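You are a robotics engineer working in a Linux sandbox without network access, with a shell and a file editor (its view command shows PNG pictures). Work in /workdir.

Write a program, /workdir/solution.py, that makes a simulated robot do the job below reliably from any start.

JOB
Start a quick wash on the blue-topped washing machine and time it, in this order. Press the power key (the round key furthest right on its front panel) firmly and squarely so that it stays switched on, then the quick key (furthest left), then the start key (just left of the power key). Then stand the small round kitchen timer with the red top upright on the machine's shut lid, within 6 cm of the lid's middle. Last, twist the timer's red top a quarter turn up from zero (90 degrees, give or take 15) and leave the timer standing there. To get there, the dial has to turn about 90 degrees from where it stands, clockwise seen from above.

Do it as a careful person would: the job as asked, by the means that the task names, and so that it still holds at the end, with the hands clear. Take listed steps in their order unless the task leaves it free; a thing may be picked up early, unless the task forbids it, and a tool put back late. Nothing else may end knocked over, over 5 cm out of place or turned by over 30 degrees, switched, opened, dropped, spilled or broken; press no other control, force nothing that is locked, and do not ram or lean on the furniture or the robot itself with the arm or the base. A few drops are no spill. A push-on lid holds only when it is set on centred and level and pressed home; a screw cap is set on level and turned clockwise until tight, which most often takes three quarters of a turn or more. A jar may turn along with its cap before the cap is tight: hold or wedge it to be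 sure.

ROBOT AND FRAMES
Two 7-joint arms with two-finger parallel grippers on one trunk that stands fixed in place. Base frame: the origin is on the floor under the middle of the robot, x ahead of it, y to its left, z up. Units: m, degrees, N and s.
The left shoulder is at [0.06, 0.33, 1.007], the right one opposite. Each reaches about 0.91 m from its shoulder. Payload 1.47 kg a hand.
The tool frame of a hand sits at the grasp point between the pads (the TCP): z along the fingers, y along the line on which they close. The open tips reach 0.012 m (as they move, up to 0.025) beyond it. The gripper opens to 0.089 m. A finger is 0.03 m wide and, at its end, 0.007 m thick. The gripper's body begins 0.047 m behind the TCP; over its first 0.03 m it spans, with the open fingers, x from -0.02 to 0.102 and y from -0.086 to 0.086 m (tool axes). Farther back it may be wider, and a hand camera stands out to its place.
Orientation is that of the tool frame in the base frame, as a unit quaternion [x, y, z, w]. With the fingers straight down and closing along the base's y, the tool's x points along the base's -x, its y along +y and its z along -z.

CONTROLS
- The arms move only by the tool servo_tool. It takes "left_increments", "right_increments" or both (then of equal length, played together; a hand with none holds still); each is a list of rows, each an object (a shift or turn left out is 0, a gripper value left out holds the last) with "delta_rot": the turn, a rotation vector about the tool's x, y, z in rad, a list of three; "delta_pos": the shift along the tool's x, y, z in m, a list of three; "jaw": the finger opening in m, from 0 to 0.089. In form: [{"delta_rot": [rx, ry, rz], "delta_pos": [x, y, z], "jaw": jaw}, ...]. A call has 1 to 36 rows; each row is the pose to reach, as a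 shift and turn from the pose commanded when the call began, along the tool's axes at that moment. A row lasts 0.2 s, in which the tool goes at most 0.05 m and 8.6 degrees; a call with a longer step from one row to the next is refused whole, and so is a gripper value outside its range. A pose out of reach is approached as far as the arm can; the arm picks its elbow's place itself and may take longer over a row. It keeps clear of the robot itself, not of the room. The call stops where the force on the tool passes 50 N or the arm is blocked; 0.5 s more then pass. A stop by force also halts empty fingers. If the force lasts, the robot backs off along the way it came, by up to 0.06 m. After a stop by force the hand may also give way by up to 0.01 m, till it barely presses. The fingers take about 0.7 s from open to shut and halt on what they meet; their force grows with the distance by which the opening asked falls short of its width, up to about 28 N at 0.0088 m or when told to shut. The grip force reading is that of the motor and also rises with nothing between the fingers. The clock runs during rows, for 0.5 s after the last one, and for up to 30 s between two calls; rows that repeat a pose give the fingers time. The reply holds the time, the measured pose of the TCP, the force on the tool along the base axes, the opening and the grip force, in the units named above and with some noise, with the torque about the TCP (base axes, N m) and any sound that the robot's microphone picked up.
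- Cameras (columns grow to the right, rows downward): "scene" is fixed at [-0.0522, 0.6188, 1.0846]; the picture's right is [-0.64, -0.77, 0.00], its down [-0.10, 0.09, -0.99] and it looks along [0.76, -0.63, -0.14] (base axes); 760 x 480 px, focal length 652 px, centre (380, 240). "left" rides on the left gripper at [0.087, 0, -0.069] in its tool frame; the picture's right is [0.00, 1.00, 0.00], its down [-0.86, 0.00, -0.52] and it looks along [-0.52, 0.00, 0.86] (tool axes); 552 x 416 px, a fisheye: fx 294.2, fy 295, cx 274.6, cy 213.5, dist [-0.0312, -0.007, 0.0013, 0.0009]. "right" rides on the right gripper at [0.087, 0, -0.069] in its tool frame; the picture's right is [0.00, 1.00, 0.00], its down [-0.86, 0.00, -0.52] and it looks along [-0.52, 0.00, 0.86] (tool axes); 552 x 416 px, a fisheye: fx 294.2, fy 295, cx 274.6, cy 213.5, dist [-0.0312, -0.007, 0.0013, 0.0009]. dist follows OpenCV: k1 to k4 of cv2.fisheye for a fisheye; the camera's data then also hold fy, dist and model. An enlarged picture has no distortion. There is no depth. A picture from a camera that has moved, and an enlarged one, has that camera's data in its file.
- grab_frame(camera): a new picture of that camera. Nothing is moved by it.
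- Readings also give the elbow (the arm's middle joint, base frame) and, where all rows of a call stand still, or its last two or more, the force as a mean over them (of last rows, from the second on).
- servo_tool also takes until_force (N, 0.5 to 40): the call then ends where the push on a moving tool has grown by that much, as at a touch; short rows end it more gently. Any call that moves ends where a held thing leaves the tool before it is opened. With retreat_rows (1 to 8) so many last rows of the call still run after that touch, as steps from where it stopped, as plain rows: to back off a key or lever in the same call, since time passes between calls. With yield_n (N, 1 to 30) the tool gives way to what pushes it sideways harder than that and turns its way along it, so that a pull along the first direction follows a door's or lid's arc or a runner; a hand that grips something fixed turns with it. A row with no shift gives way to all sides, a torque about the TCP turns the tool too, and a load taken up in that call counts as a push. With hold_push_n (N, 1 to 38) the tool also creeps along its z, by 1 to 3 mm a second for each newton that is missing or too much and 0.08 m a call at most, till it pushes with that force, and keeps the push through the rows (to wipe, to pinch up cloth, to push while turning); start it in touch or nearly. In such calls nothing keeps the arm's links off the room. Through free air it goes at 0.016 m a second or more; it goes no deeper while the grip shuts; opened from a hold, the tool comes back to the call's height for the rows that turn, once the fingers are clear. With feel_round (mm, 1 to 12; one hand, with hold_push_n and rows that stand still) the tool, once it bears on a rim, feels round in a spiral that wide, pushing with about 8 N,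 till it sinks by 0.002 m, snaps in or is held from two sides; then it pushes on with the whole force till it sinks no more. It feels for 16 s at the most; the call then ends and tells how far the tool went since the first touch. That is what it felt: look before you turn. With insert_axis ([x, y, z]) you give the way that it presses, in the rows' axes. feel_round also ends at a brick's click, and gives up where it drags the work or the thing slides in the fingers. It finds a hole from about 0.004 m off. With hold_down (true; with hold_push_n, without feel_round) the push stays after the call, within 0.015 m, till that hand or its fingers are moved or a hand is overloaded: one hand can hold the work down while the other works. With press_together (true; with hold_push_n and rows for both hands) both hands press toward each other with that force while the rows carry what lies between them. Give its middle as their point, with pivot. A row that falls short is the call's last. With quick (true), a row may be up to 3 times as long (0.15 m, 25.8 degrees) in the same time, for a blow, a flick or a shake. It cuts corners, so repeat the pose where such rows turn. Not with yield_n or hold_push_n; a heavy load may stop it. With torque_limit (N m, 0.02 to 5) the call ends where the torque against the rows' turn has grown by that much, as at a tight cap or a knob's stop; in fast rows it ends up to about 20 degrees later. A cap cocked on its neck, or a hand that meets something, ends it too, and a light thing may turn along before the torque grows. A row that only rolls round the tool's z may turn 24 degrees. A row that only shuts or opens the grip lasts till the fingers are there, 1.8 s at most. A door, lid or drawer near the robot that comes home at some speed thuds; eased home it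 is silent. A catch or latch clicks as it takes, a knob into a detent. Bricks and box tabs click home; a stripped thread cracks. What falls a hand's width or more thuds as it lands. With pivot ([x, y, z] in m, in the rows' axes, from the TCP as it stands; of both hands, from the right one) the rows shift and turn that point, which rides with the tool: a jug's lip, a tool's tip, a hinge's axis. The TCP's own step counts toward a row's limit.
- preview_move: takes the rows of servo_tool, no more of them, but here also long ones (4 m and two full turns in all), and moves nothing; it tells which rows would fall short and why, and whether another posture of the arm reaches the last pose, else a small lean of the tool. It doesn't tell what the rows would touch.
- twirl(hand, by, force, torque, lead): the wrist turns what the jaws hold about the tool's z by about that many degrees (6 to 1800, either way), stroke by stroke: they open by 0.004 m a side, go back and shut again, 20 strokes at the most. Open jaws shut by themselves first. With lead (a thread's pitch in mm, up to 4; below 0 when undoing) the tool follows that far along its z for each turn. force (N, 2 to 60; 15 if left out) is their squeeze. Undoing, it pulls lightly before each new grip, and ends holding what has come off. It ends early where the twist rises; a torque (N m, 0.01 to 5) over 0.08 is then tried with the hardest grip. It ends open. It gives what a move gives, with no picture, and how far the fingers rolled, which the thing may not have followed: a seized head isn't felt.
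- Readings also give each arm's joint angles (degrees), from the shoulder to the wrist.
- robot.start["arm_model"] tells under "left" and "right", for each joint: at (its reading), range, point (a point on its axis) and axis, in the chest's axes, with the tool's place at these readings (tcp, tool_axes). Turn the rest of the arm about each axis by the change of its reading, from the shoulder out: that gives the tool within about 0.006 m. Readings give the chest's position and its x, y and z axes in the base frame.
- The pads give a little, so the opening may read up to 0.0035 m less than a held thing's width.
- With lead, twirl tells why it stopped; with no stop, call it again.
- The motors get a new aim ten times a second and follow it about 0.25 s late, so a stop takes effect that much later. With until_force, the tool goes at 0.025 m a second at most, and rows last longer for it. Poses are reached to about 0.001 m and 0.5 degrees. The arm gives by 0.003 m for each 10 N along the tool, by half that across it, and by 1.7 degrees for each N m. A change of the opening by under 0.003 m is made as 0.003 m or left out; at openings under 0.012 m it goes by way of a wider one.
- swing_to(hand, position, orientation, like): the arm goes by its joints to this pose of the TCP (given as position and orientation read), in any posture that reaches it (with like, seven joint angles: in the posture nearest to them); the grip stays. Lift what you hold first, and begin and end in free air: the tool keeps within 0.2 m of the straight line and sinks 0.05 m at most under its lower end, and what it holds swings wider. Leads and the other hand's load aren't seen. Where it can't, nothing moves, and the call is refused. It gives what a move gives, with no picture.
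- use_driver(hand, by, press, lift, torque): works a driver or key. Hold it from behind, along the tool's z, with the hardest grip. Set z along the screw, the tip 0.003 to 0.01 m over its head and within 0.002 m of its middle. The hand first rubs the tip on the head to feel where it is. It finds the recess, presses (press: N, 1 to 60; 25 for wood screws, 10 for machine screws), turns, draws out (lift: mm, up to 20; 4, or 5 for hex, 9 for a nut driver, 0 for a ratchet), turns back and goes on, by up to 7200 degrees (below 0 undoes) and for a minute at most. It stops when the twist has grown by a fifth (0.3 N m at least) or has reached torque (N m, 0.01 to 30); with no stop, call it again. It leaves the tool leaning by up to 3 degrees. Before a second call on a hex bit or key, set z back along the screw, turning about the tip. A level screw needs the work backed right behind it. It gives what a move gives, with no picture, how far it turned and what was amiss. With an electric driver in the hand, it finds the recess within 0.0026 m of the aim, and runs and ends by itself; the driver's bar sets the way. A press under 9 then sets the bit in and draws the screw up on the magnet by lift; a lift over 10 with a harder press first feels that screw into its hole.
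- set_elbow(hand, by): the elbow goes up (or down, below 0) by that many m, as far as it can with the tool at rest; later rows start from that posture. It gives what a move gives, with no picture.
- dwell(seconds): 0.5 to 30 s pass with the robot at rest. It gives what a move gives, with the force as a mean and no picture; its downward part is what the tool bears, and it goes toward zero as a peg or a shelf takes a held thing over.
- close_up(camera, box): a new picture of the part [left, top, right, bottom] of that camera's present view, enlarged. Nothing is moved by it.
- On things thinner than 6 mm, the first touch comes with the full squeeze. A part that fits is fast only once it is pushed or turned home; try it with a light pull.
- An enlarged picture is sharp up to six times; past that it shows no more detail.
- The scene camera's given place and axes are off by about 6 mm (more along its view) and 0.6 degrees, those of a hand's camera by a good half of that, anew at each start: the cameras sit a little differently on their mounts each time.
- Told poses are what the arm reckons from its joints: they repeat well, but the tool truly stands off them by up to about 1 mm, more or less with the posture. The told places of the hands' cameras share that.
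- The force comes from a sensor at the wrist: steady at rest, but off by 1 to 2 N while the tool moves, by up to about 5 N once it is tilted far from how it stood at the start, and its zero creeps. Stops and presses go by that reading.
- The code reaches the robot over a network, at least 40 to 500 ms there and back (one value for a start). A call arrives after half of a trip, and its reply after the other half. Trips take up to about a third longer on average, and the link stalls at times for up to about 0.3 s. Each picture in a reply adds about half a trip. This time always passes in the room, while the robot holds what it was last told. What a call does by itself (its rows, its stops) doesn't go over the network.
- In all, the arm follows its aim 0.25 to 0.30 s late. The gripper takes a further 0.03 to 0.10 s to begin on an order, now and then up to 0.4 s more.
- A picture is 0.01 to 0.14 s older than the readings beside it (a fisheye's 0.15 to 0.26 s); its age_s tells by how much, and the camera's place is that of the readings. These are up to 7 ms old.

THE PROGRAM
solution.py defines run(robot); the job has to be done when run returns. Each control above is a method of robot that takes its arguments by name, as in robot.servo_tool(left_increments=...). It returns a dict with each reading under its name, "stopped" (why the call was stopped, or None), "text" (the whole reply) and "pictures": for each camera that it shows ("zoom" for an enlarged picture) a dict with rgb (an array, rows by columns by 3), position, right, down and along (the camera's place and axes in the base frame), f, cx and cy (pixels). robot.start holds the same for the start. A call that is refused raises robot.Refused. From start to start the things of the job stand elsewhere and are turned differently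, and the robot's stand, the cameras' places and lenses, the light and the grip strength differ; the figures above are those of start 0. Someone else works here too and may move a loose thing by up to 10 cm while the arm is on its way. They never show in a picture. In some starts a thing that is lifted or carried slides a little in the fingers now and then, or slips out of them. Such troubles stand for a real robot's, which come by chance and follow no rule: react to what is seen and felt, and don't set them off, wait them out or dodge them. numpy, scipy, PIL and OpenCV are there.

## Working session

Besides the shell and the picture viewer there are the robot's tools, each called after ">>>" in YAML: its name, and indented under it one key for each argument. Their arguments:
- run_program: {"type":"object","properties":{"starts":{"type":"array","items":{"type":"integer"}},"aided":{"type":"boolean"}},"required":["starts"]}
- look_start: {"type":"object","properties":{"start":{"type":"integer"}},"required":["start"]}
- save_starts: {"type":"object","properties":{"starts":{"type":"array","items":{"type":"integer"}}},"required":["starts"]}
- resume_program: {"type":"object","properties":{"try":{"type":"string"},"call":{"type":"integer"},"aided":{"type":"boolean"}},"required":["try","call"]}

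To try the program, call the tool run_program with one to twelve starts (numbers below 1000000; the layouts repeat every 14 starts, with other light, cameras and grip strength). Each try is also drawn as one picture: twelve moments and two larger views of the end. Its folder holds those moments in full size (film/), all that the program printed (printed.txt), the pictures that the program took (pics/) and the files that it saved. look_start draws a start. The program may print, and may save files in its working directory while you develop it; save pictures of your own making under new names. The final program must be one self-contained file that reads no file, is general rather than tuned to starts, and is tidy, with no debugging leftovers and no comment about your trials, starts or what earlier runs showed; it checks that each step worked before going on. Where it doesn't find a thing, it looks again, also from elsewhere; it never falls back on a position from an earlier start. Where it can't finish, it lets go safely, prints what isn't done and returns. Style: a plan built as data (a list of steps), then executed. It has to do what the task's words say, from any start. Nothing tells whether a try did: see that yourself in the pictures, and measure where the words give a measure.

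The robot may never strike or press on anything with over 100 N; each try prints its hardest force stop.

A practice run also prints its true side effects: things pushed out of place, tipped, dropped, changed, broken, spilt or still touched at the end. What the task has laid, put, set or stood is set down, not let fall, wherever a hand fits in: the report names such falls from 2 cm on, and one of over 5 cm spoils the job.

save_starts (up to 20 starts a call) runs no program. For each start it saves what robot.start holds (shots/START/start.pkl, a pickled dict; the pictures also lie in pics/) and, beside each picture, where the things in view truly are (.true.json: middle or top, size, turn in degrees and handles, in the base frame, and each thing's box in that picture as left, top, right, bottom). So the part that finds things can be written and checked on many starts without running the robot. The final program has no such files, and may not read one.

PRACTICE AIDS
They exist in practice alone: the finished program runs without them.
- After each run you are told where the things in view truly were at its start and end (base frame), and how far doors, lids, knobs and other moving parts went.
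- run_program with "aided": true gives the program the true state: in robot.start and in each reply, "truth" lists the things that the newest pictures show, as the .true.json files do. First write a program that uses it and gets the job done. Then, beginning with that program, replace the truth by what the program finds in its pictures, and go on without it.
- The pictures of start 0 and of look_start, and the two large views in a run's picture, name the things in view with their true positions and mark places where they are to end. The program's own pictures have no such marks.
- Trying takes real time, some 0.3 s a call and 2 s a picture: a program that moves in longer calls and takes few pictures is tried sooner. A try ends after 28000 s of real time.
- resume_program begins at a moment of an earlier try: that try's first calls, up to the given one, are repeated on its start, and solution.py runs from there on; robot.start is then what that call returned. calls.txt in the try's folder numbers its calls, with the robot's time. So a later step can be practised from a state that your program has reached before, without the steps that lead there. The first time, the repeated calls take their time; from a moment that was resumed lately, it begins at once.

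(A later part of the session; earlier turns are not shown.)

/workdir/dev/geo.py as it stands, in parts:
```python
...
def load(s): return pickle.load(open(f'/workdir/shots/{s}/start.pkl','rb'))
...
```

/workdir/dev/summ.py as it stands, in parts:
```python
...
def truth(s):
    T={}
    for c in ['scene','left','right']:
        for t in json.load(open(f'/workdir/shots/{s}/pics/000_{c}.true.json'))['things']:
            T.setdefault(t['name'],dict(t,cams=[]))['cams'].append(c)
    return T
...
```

View /workdir/start0/pics/000_scene.png

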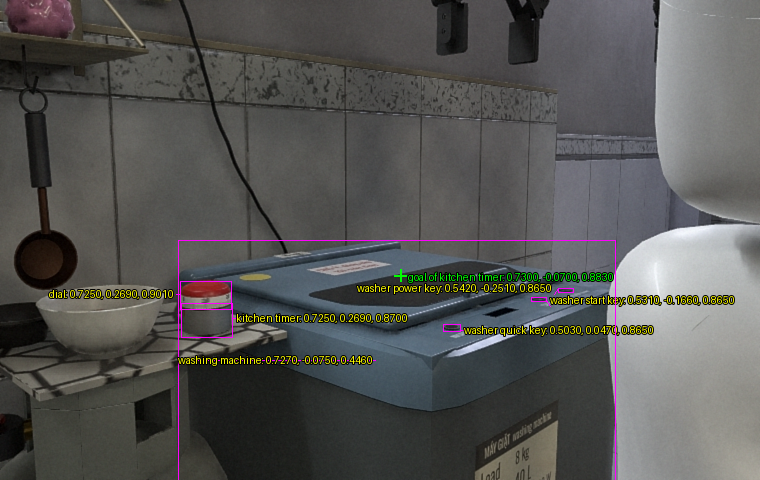

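```bash
cd /workdir; cat dev/summ.py; python3 dev/geo.py 2>&1 | head -14; python3 - <<'E'
import sys; sys.path.insert(0,'dev')
import geo,json, numpy as np
d=geo.load(0); print(d.keys()); print(json.dumps(d['arm_model'],default=str)[:2500])
for s in range(14):
    d=geo.load(s); print(s,d['left_position'],d['right_position'],d['left_orientation'],d['chest position'], d['left_joint angles'],d['right_joint angles'])
T=geo.truth(0)
for k,v in T.items(): print(k,v)
E
```

```text
import pickle, json, sys, glob, numpy as np
from PIL import Image
def truth(s):
    T={}
    for c in ['scene','left','right']:
        for t in json.load(open(f'/workdir/shots/{s}/pics/000_{c}.true.json'))['things']:
            T.setdefault(t['name'],dict(t,cams=[]))['cams'].append(c)
    return T
if __name__=='__main__':
  S=[int(a) for a in sys.argv[1:]]
  for s in S:
    d=pickle.load(open(f'/workdir/shots/{s}/start.pkl','rb'))
    T=truth(s)
    print(s,d['left_position'],d['right_position'],d['chest position'],d['pictures']['scene']['position'],d['pictures']['scene']['along'],d['pictures']['scene']['f'],d['pictures']['left']['f'])
    for n,t in T.items(): print('    ',n,t['centre'],t.get('size',''),t.get('yaw',''),t.get('now',''),t.get('foot_top_z',''),t['cams'])
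  for k in range(0,len(S),4):
    im=Image.new('RGB',(760+552*2,480*4))
    for i,s in enumerate(S[k:k+4]):
        d=pickle.load(open(f'/workdir/shots/{s}/start.pkl','rb'))
        x=0
        for c in ['scene','right','left']:
            a=d['pictures'][c]['rgb']; im.paste(Image.fromarray(a),(x,480*i)); x+=a.shape[1]
    im.save(f'dev/m{k//4}.png')
0 timer [0.043 0.342 0.901] Lsh [-0.609  0.488] Rsh [-0.694 -0.166] reach timer L/R [0.668, 0.895] lid [0.78, 0.714]
1 timer [0.158 0.331 0.901] Lsh [-0.872  0.417] Rsh [-0.469 -0.106] reach timer L/R [1.033, 0.765] lid [0.966, 0.481]
2 timer [0.152 0.332 0.901] Lsh [-0.921  0.424] Rsh [-0.519 -0.099] reach timer L/R [1.077, 0.798] lid [1.014, 0.529]
3 timer [0.106 0.308 0.901] Lsh [-0.658  0.495] Rsh [-0.744 -0.16 ] reach timer L/R [0.787, 0.97] lid [0.824, 0.761]
4 timer [0.051 0.347 0.901] Lsh [-0.921  0.424] Rsh [-0.519 -0.099] reach timer L/R [0.976, 0.724] lid [1.014, 0.529]
5 timer [0.027 0.331 0.901] Lsh [-0.609  0.488] Rsh [-0.694 -0.166] reach timer L/R [0.655, 0.876] lid [0.78, 0.714]
6 timer [0.056 0.343 0.901] Lsh [-0.609  0.488] Rsh [-0.694 -0.166] reach timer L/R [0.68, 0.907] lid [0.78, 0.714]
7 timer [0.083 0.344 0.901] Lsh [-0.559  0.482] Rsh [-0.645 -0.173] reach timer L/R [0.657, 0.893] lid [0.738, 0.668]
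8 timer [0.105 0.338 0.901] Lsh [-0.872  0.417] Rsh [-0.469 -0.106] reach timer L/R [0.98, 0.726] lid [0.966, 0.481]
9 timer [0.09  0.331 0.901] Lsh [-0.609  0.488] Rsh [-0.694 -0.166] reach timer L/R [0.716, 0.929] lid [0.78, 0.714]
10 timer [0.088 0.319 0.901] Lsh [-0.609  0.488] Rsh [-0.694 -0.166] reach timer L/R [0.717, 0.92] lid [0.78, 0.714]
11 timer [0.001 0.336 0.901] Lsh [-0.559  0.482] Rsh [-0.645 -0.173] reach timer L/R [0.578, 0.822] lid [0.738, 0.668]
12 timer [0.116 0.306 0.901] Lsh [-0.553  0.531] Rsh [-0.638 -0.123] reach timer L/R [0.705, 0.867] lid [0.767, 0.65]
13 timer [0.106 0.313 0.901] Lsh [-0.553  0.531] Rsh [-0.638 -0.123] reach timer L/R [0.694, 0.863] lid [0.767, 0.65]
dict_keys(['stopped', 'text', 't', 'left_position', 'left_orientation', 'left_contact_force', 'left_ft_torque', 'left_width', 'left_finger_force', 'left_joint angles', 'left_elbow', 'right_position', 'right_orientation', 'right_contact_force', 'right_ft_torque', 'right_width', 'right_finger_force', 'right_joint angles', 'right_elbow', 'chest position', 'chest axes', 'pictures', 'arm_model'])
{"left": {"at": [62.06, -23.44, -22.45, 102.42, -8.85, 99.33, -140.12], "range": [[-175.0, 175.0], [-116.0, 118.0], [-175.0, 175.0], [-3.0, 181.0], [-175.0, 175.0], [-95.0, 178.0], [-175.0, 175.0]], "point": [[0.06, 0.33, 0.0], [0.06, 0.33, 0.0], [0.0054, 0.433, 0.2688], [0.044, 0.403, 0.2881], [0.3015, 0.2035, 0.4191], [0.3015, 0.2035, 0.4191], [0.3599, 0.1548, 0.3221]], "axis": [[0.0, 0.0, -1.0], [0.8834, 0.4685, 0.0], [0.1864, -0.3514, -0.9175], [0.6524, 0.7425, -0.1519], [-0.7575, 0.6324, -0.1618], [0.6409, 0.7676, 0.0], [0.0003, -0.0002, 1.0]], "slides": [false, false, false, false, false, false, false], "tcp": [0.3598, 0.1549, 0.1723], "tool_axes": [[-1.0, -0.0003, 0.0003], [-0.0003, 1.0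, 0.0002], [-0.0003, 0.0002, -1.0]]}, "right": {"at": [70.07, -30.14, -26.94, 101.84, -13.71, 105.12, -137.15], "range": [[-175.0, 175.0], [-116.0, 118.0], [-175.0, 175.0], [-3.0, 181.0], [-175.0, 175.0], [-95.0, 178.0], [-175.0, 175.0]], "point": [[0.06, -0.33, 0.0], [0.06, -0.33, 0.0], [0.0098, -0.4683, 0.2534], [0.046, -0.4383, 0.2769], [0.2869, -0.2407, 0.4389], [0.2869, -0.2407, 0.4389], [0.3428, -0.1893, 0.3418]], "axis": [[0.0, 0.0, 1.0], [-0.9401, 0.3409, 0.0], [-0.1712, -0.472, 0.8648], [-0.7045, 0.6723, 0.2275], [0.7093, 0.655, 0.2606], [-0.6782, 0.7349, -0.0014], [0.0008, -0.0011, -1.0]], "slides": [false, false, false, false, false, false, false], "tcp": [0.3429, -0.1895, 0.1921], "tool_axes": [[-1.0, 0.0026, -0.0008], [0.0026, 1.0, -0.0011], [0.0008, -0.0011, -1.0]]}}
0 [0.3598, 0.1548, 1.1792] [0.343, -0.1895, 1.1991] [0.0, 1.0, 0.0, 0.0] [-0.0001, -0.0001, 1.0069] [62.1, -23.4, -22.4, 102.4, -8.9, 99.3, -140.1] [70.1, -30.1, -26.9, 101.8, -13.7, 105.1, -137.1]
1 [0.3158, -0.0509, 1.1987] [0.0684, -0.7308, 1.1534] [-0.001, 1.0, 0.0, -0.001] [0.0002, 0.0, 1.0069] [51.2, 2.4, 5.1, 75.4, -0.1, 102.2, -123.7] [-81.2, -12.8, -6.4, 99.7, -1.4, 93.0, 92.5]
2 [0.3154, -0.0569, 1.1748] [0.3516, -0.4352, 1.1287] [0.0, 1.0, 0.001, 0.0] [0.0, -0.0, 1.007] [51.9, 1.2, 4.9, 81.1, -0.2, 97.8, -123.3] [-58.6, -35.8, 25.2, 118.3, 14.1, 94.6, 143.5]
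3 [0.3785, 0.1005, 1.153] [0.3377, -0.6185, 1.1732] [0.0, 1.0, 0.001, 0.0] [-0.0, -0.0, 1.007] [43.7, -14.4, -6.5, 101.1, -1.7, 93.2, -142.6] [-34.2, -11.7, -9.9, 95.1, -2.0, 96.5, 135.8]
4 [0.3911, -0.0097, 1.1382] [0.4027, -0.5237, 1.1722] [0.0, 1.0, 0.0, 0.0] [0.0002, 0.0, 1.007] [39.2, 1.1, 6.6, 87.4, -0.1, 91.5, -134.2] [-65.5, -15.0, 29.1, 96.2, 7.2, 97.1, 143.5]
5 [0.3617, 0.1502, 1.1652] [0.3497, -0.1759, 1.2201] [0.0, 1.0, 0.0, 0.0] [-0.0002, 0.0, 1.007] [58.7, -23.2, -20.2, 105.1, -7.9, 96.7, -140.9] [70.7, -25.4, -27.7, 94.9, -12.0, 107.4, -138.2]
6 [0.3779, 0.1033, 1.1355] [0.3529, -0.1702, 1.2035] [0.0, 1.0, 0.0, 0.0] [-0.0001, -0.0001, 1.007] [47.9, -15.8, -10.1, 105.2, -2.7, 90.3, -141.9] [65.9, -24.9, -24.9, 98.5, -10.5, 104.1, -139.5]
7 [0.3738, 0.1174, 1.1938] [0.3538, -0.1677, 1.2152] [-0.001, 1.0, 0.0, -0.001] [0.0, -0.0, 1.0071] [51.6, -14.6, -13.9, 93.9, -3.4, 100.3, -142.3] [70.8, -24.3, -27.9, 95.2, -11.5, 106.2, -138.5]
8 [0.3917, -0.0134, 1.1707] [0.0688, -0.7306, 1.1835] [-0.001, 1.0, 0.0, 0.0] [-0.0, -0.0001, 1.007] [36.3, 3.9, 10.3, 78.6, -0.7, 97.6, -133.4] [-86.7, -10.8, -1.7, 92.6, -0.3, 98.2, 91.5]
9 [0.3585, 0.158, 1.1718] [0.3458, -0.1836, 1.1738] [0.001, 1.0, 0.001, 0.001] [-0.0001, -0.0, 1.0069] [62.1, -24.7, -22.5, 104.6, -9.4, 98.3, -140.0] [69.8, -31.2, -27.2, 107.1, -13.9, 100.9, -136.6]
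10 [0.3565, 0.1623, 1.1851] [0.3613, -0.1506, 1.1347] [0.0, 1.0, 0.0, 0.0] [-0.0, 0.0001, 1.007] [48.8, -22.7, -13.6, 102.2, -5.3, 99.9, -144.7] [61.7, -25.6, -22.5, 111.7, -9.6, 92.1, -139.2]
11 [0.3595, 0.1554, 1.2158] [0.3348, -0.2035, 1.216] [0.0, 1.0, 0.0, 0.0] [-0.0001, -0.0, 1.007] [51.6, -19.1, -15.3, 93.7, -5.1, 104.7, -144.2] [66.5, -30.4, -24.7, 99.4, -12.9, 108.3, -139.3]
12 [0.3741, 0.1131, 1.1706] [0.3502, -0.1751, 1.1285] [0.001, 1.0, 0.0, -0.001] [-0.0002, 0.0, 1.007] [45.9, -15.5, -9.0, 99.0, -2.4, 96.3, -143.1] [61.8, -30.7, -23.3, 115.9, -11.6, 92.7, -139.1]
13 [0.3728, 0.1196, 1.1545] [0.3129, -0.2354, 1.16] [0.0, 1.0, -0.001, 0.0] [-0.0001, 0.0, 1.0071] [57.1, -18.3, -18.1, 103.5, -5.6, 93.8, -140.5] [63.4, -41.9, -23.4, 116.0, -15.7, 103.1, -138.0]
washer power key {'name': 'washer power key', 'centre': [0.542, -0.251, 0.865], 'handles': [[0.542, -0.251, 0.867]], 'moves': 'slides', 'axis': [0.0, 0.0, -1.0], 'now': -0.0, 'shut_open': [0.0, 0.002], 'box': [558, 288, 573, 292], 'cams': ['scene', 'left', 'right']}
washer quick key {'name': 'washer quick key', 'centre': [0.503, 0.047, 0.865], 'handles': [[0.503, 0.047, 0.867]], 'moves': 'slides', 'axis': [0.0, 0.0, -1.0], 'now': -0.0, 'shut_open': [0.0, 0.002], 'box': [443, 324, 460, 331], 'cams': ['scene', 'left', 'right']}
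washer start key {'name': 'washer start key', 'centre': [0.531, -0.166, 0.865], 'handles': [[0.531, -0.166, 0.867]], 'moves': 'slides', 'axis': [0.0, 0.0, -1.0], 'now': -0.0, 'shut_open': [0.0, 0.002], 'box': [531, 297, 546, 301], 'cams': ['scene', 'left', 'right']}
kitchen timer {'name': 'kitchen timer', 'centre': [0.725, 0.269, 0.87], 'size': [0.062, 0.062, 0.034], 'yaw': -175.0, 'tilt': 0, 'foot_top_z': [0.853, 0.887], 'box': [181, 303, 232, 337], 'cams': ['scene', 'left', 'right']}
washing machine {'name': 'washing machine', 'centre': [0.727, -0.075, 0.446], 'size': [0.536, 0.544, 0.892], 'yaw': -83.0, 'tilt': 0, 'foot_top_z': [0.0, 0.892], 'box': [178, 240, 615, 480], 'cams': ['scene', 'left', 'right']}
dial {'name': 'dial', 'centre': [0.725, 0.269, 0.901], 'moves': 'turns', 'axis': [0.0, 0.0, -1.0], 'pivot': [0.725, 0.269, 0.892], 'now': 0.0, 'shut_open': [0.0, 355.0], 'box': [180, 281, 231, 309], 'cams': ['scene', 'left', 'right']}
```

```bash
cd /workdir; cut -c1-260 runs/008_start0/printed.txt; head -c 1500 runs/008_start0/calls.txt; echo; grep -n "heard\|click\|touch" runs/00[2-7]*/printed.txt | cut -c1-300 | head -30
```

```text
   TRUE [0.723, -0.074, 0.897] -119.0 0 dial 14.8
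== 6 pos 0.9415
t 252.1 r at [0.7228, -0.0743, 0.942] F [0.3, 0.0, 0.2] T [-0.03, 0.0, 0.01] w 0.0612 27.4 stop 
   TRUE [0.722, -0.074, 0.897] -119.0 0 dial 14.4
t 253.4 r at [0.7232, -0.0743, 0.942] F [0.3, 0.0, 6.3] T [-0.06, 0.17, 0.03] w 0.0612 27.6 stop 
t 256.1 r at [0.7249, -0.0734, 0.9422] F [1.2, 1.0, 5.9] T [-0.12, -0.14, 0.06] w 0.0612 27.6 stop 
   TRUE [0.724, -0.073, 0.897] -142.0 0 dial 21.2
t 259.0 r at [0.7249, -0.0757, 0.9423] F [1.9, -0.2, 5.8] T [-0.19, 0.0, 0.04] w 0.0612 27.8 stop 
   TRUE [0.724, -0.076, 0.897] -168.0 0 dial 26.3
t 260.1 r at [0.7249, -0.0757, 0.9423] F [1.8, -0.3, 3.8] T [-0.18, -0.05, 0.04] w 0.0612 27.7 stop 
   TRUE [0.724, -0.076, 0.897] -168.0 0 dial 26.0
== 10 hold 0.9415
t 268.7 r at [0.7244, -0.0761, 0.9414] F [0.2, 0.1, 0.1] T [-0.05, -0.04, 0.0] w 0.0616 28.4 stop 
   TRUE [0.724, -0.076, 0.897] -168.0 0 dial 25.4
t 271.1 r at [0.7275, -0.0743, 0.9411] F [-4.1, -1.3, 10.3] T [-0.09, -0.09, -0.04] w 0.0616 27.8 stop 
t 273.8 r at [0.729, -0.0729, 0.9412] F [0.6, -0.8, 11.1] T [0.19, 0.04, 0.03] w 0.0616 27.6 stop 
   TRUE [0.729, -0.072, 0.897] -176.0 0 dial 46.1
t 276.9 r at [0.7288, -0.0731, 0.9413] F [0.1, -0.8, 11.7] T [-0.38, -0.06, 0.05] w 0.0616 28.2 stop 
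   TRUE [0.729, -0.073, 0.897] 176.0 0 dial 68.5
t 278.0 r at [0.7288, -0.0731, 0.9413] F [2.5, -0.3, 5.9] T [-0.2, -0.13, 0.06] w 0.0616 27.5 stop 
   TRUE [0.729, -0.073, 0.897] 176.0 0 dial 68.2
== 16 axis 0.9415
t 286.9 r at [0.7299, -0.0728, 0.9418] F [0.1, 0.0, 0.0] T [0.0, 0.03, -0.01] w 0.062 27.8 stop 
   TRUE [0.729, -0.073, 0.897] 176.0 0 dial 68.0
t 289.3 r at [0.7306, -0.0727, 0.9415] F [-3.4, -1.3, 15.5] T [-0.02, -0.04, -0.06] w 0.062 27.9 stop 
t 292.0 r at [0.7322, -0.0725, 0.9414] F [-1.0, -0.5, 15.7] T [-0.26, -0.13, 0.05] w 0.062 27.7 stop 
   TRUE [0.732, -0.072, 0.897] 173.0 0 dial 94.7
t 294.9 r at [0.7324, -0.0727, 0.9412] F [0.4, 0.1, 16.0] T [-0.36, -0.02, 0.1] w 0.062 27.7 stop 
   TRUE [0.732, -0.072, 0.897] 173.0 0 dial 124.2
t 296.0 r at [0.7324, -0.0727, 0.9412] F [3.0, 0.6, 8.3] T [-0.2, -0.19, 0.08] w 0.062 27.5 stop 
   TRUE [0.732, -0.072, 0.897] 173.0 0 dial 123.8
== 22 axis 0.9415
t 304.9 r at [0.7325, -0.0723, 0.9418] F [0.1, -0.1, 0.0] T [0.01, 0.03, 0.0] w 0.0616 27.9 stop 
   TRUE [0.732, -0.072, 0.897] 173.0 0 dial 123.4
t 307.4 r at [0.7337, -0.0724, 0.9419] F [-6.9, -2.4, 21.3] T [0.05, 0.28, 0.04] w 0.0616 27.8 stop 
t 310.1 r at [0.7342, -0.0719, 0.9414] F [-5.5, -0.8, 21.8] T [-0.12, 0.11, 0.04] w 0.0616 27.8 stop 
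   TRUE [0.734, -0.072, 0.897] 172.0 0 dial 153.0
t 313.0 r at [0.735, -0.0719, 0.9406] F [-5.3, -0.9, 22.2] T [-0.05, 0.09, 0.06] w 0.0616 27.7 stop 
   TRUE [0.734, -0.072, 0.897] 172.0 0 dial 182.9
t 314.1 r at [0.735, -0.0719, 0.9405] F [1.1, 0.4, 12.0] T [-0.08, -0.07, -0.03] w 0.0616 27.9 stop 
   TRUE [0.734, -0.072, 0.897] 172.0 0 dial 182.5
== 16 axis 0.9455
t 322.7 r at [0.7345, -0.0728, 0.9455] F [0.2, 0.2, 0.1] T [0.0, 0.01, -0.01] w 0.0616 27.8 stop 
   TRUE [0.735, -0.072, 0.897] 171.0 0 dial 182.0
t 325.1 r at [0.7357, -0.0727, 0.9453] F [-5.4, -2.1, 16.1] T [-0.02, 0.15, 0.01] w 0.0616 27.4 stop 
t 327.8 r at [0.7363, -0.0717, 0.9453] F [-0.9, 0.1, 15.8] T [0.16, 0.18, 0.07] w 0.0616 27.3 stop 
   TRUE [0.737, -0.071, 0.897] 169.0 0 dial 209.5
t 330.9 r at [0.7368, -0.0712, 0.9451] F [-1.8, 0.3, 15.0] T [-0.1, -0.07, 0.07] w 0.0616 27.3 stop 
   TRUE [0.737, -0.071, 0.897] 168.0 0 dial 237.6
t 332.0 r at [0.7363, -0.0715, 0.9451] F [0.9, 1.2, 9.0] T [-0.14, -0.12, -0.03] w 0.0616 27.8 stop 
   TRUE [0.737, -0.071, 0.897] 168.0 0 dial 237.1
1 0.1 s preview_move
2 0.3 s preview_move
3 5.5 s servo_tool
4 7.0 s servo_tool
5 7.1 s grab_frame
6 7.4 s close_up
7 10.9 s servo_tool
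8 11.1 s grab_frame
9 11.4 s close_up
10 12.9 s servo_tool
11 13.1 s grab_frame
12 14.6 s servo_tool
13 14.8 s grab_frame
14 16.5 s dwell
15 16.6 s grab_frame
16 16.9 s close_up
17 21.2 s servo_tool
18 21.4 s grab_frame
19 23.5 s servo_tool
20 23.6 s grab_frame
21 24.8 s servo_tool
22 24.9 s grab_frame
23 26.6 s servo_tool
24 26.8 s grab_frame
25 29.9 s servo_tool
26 34.0 s servo_tool
27 34.1 s grab_frame
28 36.3 s servo_tool
29 36.4 s grab_frame
30 37.7 s servo_tool
31 37.9 s grab_frame
32 38.8 s servo_tool
33 39.0 s grab_frame
34 41.7 s dwell
35 41.8 s grab_frame
36 44.1 s servo_tool
37 45.8 s servo_tool
38 47.4 s servo_tool
39 47.6 s grab_frame
40 47.8 s grab_frame
41 48.0 s close_up
42 50.5 s servo_tool
43 50.7 s grab_frame
44 53.0 s servo_tool
45 53.2 s grab_frame
46 53.4 s grab_frame
47 53.6 s close_up
48 55.2 s servo_tool
49 56.3 s servo_tool
50 56.4 s grab_frame
51 77.1 s dwell
52 77.3 s grab_frame
53 80.6 s servo_tool
54 80.7 s grab_frame
55 83.1 s servo_tool
56 87.4 s servo_tool
57 89.2 s servo_tool
58 89.3 s grab_frame
59 90.3 s servo_tool
60 92.1 s servo_tool
61 94.3 s servo_tool
62 95.4 s servo_tool
63 95.5 s grab_frame
64 96.9 s servo_tool
65 99.1 s servo_tool
66 100.6 s servo_tool
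67 102.4 s servo_tool
68 102.6 s grab_frame
69 102.8 s grab_frame
70 103.0 s close_up
71 105.4 s servo_tool
72 105.5 s grab_frame
73 107.9 s servo_to
runs/002_start0/printed.txt:33:    ["right joints allow a turn about the tool's z of: [350.0, -40.0]", 'heard: click', "stopped in row 11 (right hand): the force on the tool changed by as much as was asked; the commanded pose now lies on the row's line, as far along as the tool got"]
runs/003_start0/printed.txt:4:    ['a touch in row 10; it went on from row 13', 'heard: click']
runs/003_start0/printed.txt:5:None ['stopped', 'text', 't', 'a touch in row 10; it went on from row 13', 'chest position', 'chest axes', 'heard', 'truth', 'pictures'] click
runs/003_start0/printed.txt:10:    ['a touch in row 10; it went on from row 13', 'heard: click']
runs/003_start0/printed.txt:11:None ['stopped', 'text', 't', 'a touch in row 10; it went on from row 13', 'chest position', 'chest axes', 'heard', 'truth', 'pictures'] click
runs/003_start0/printed.txt:16:    ['a touch in row 10; it went on from row 13', 'heard: click']
runs/003_start0/printed.txt:17:None ['stopped', 'text', 't', 'a touch in row 10; it went on from row 13', 'chest position', 'chest axes', 'heard', 'truth', 'pictures'] click
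```

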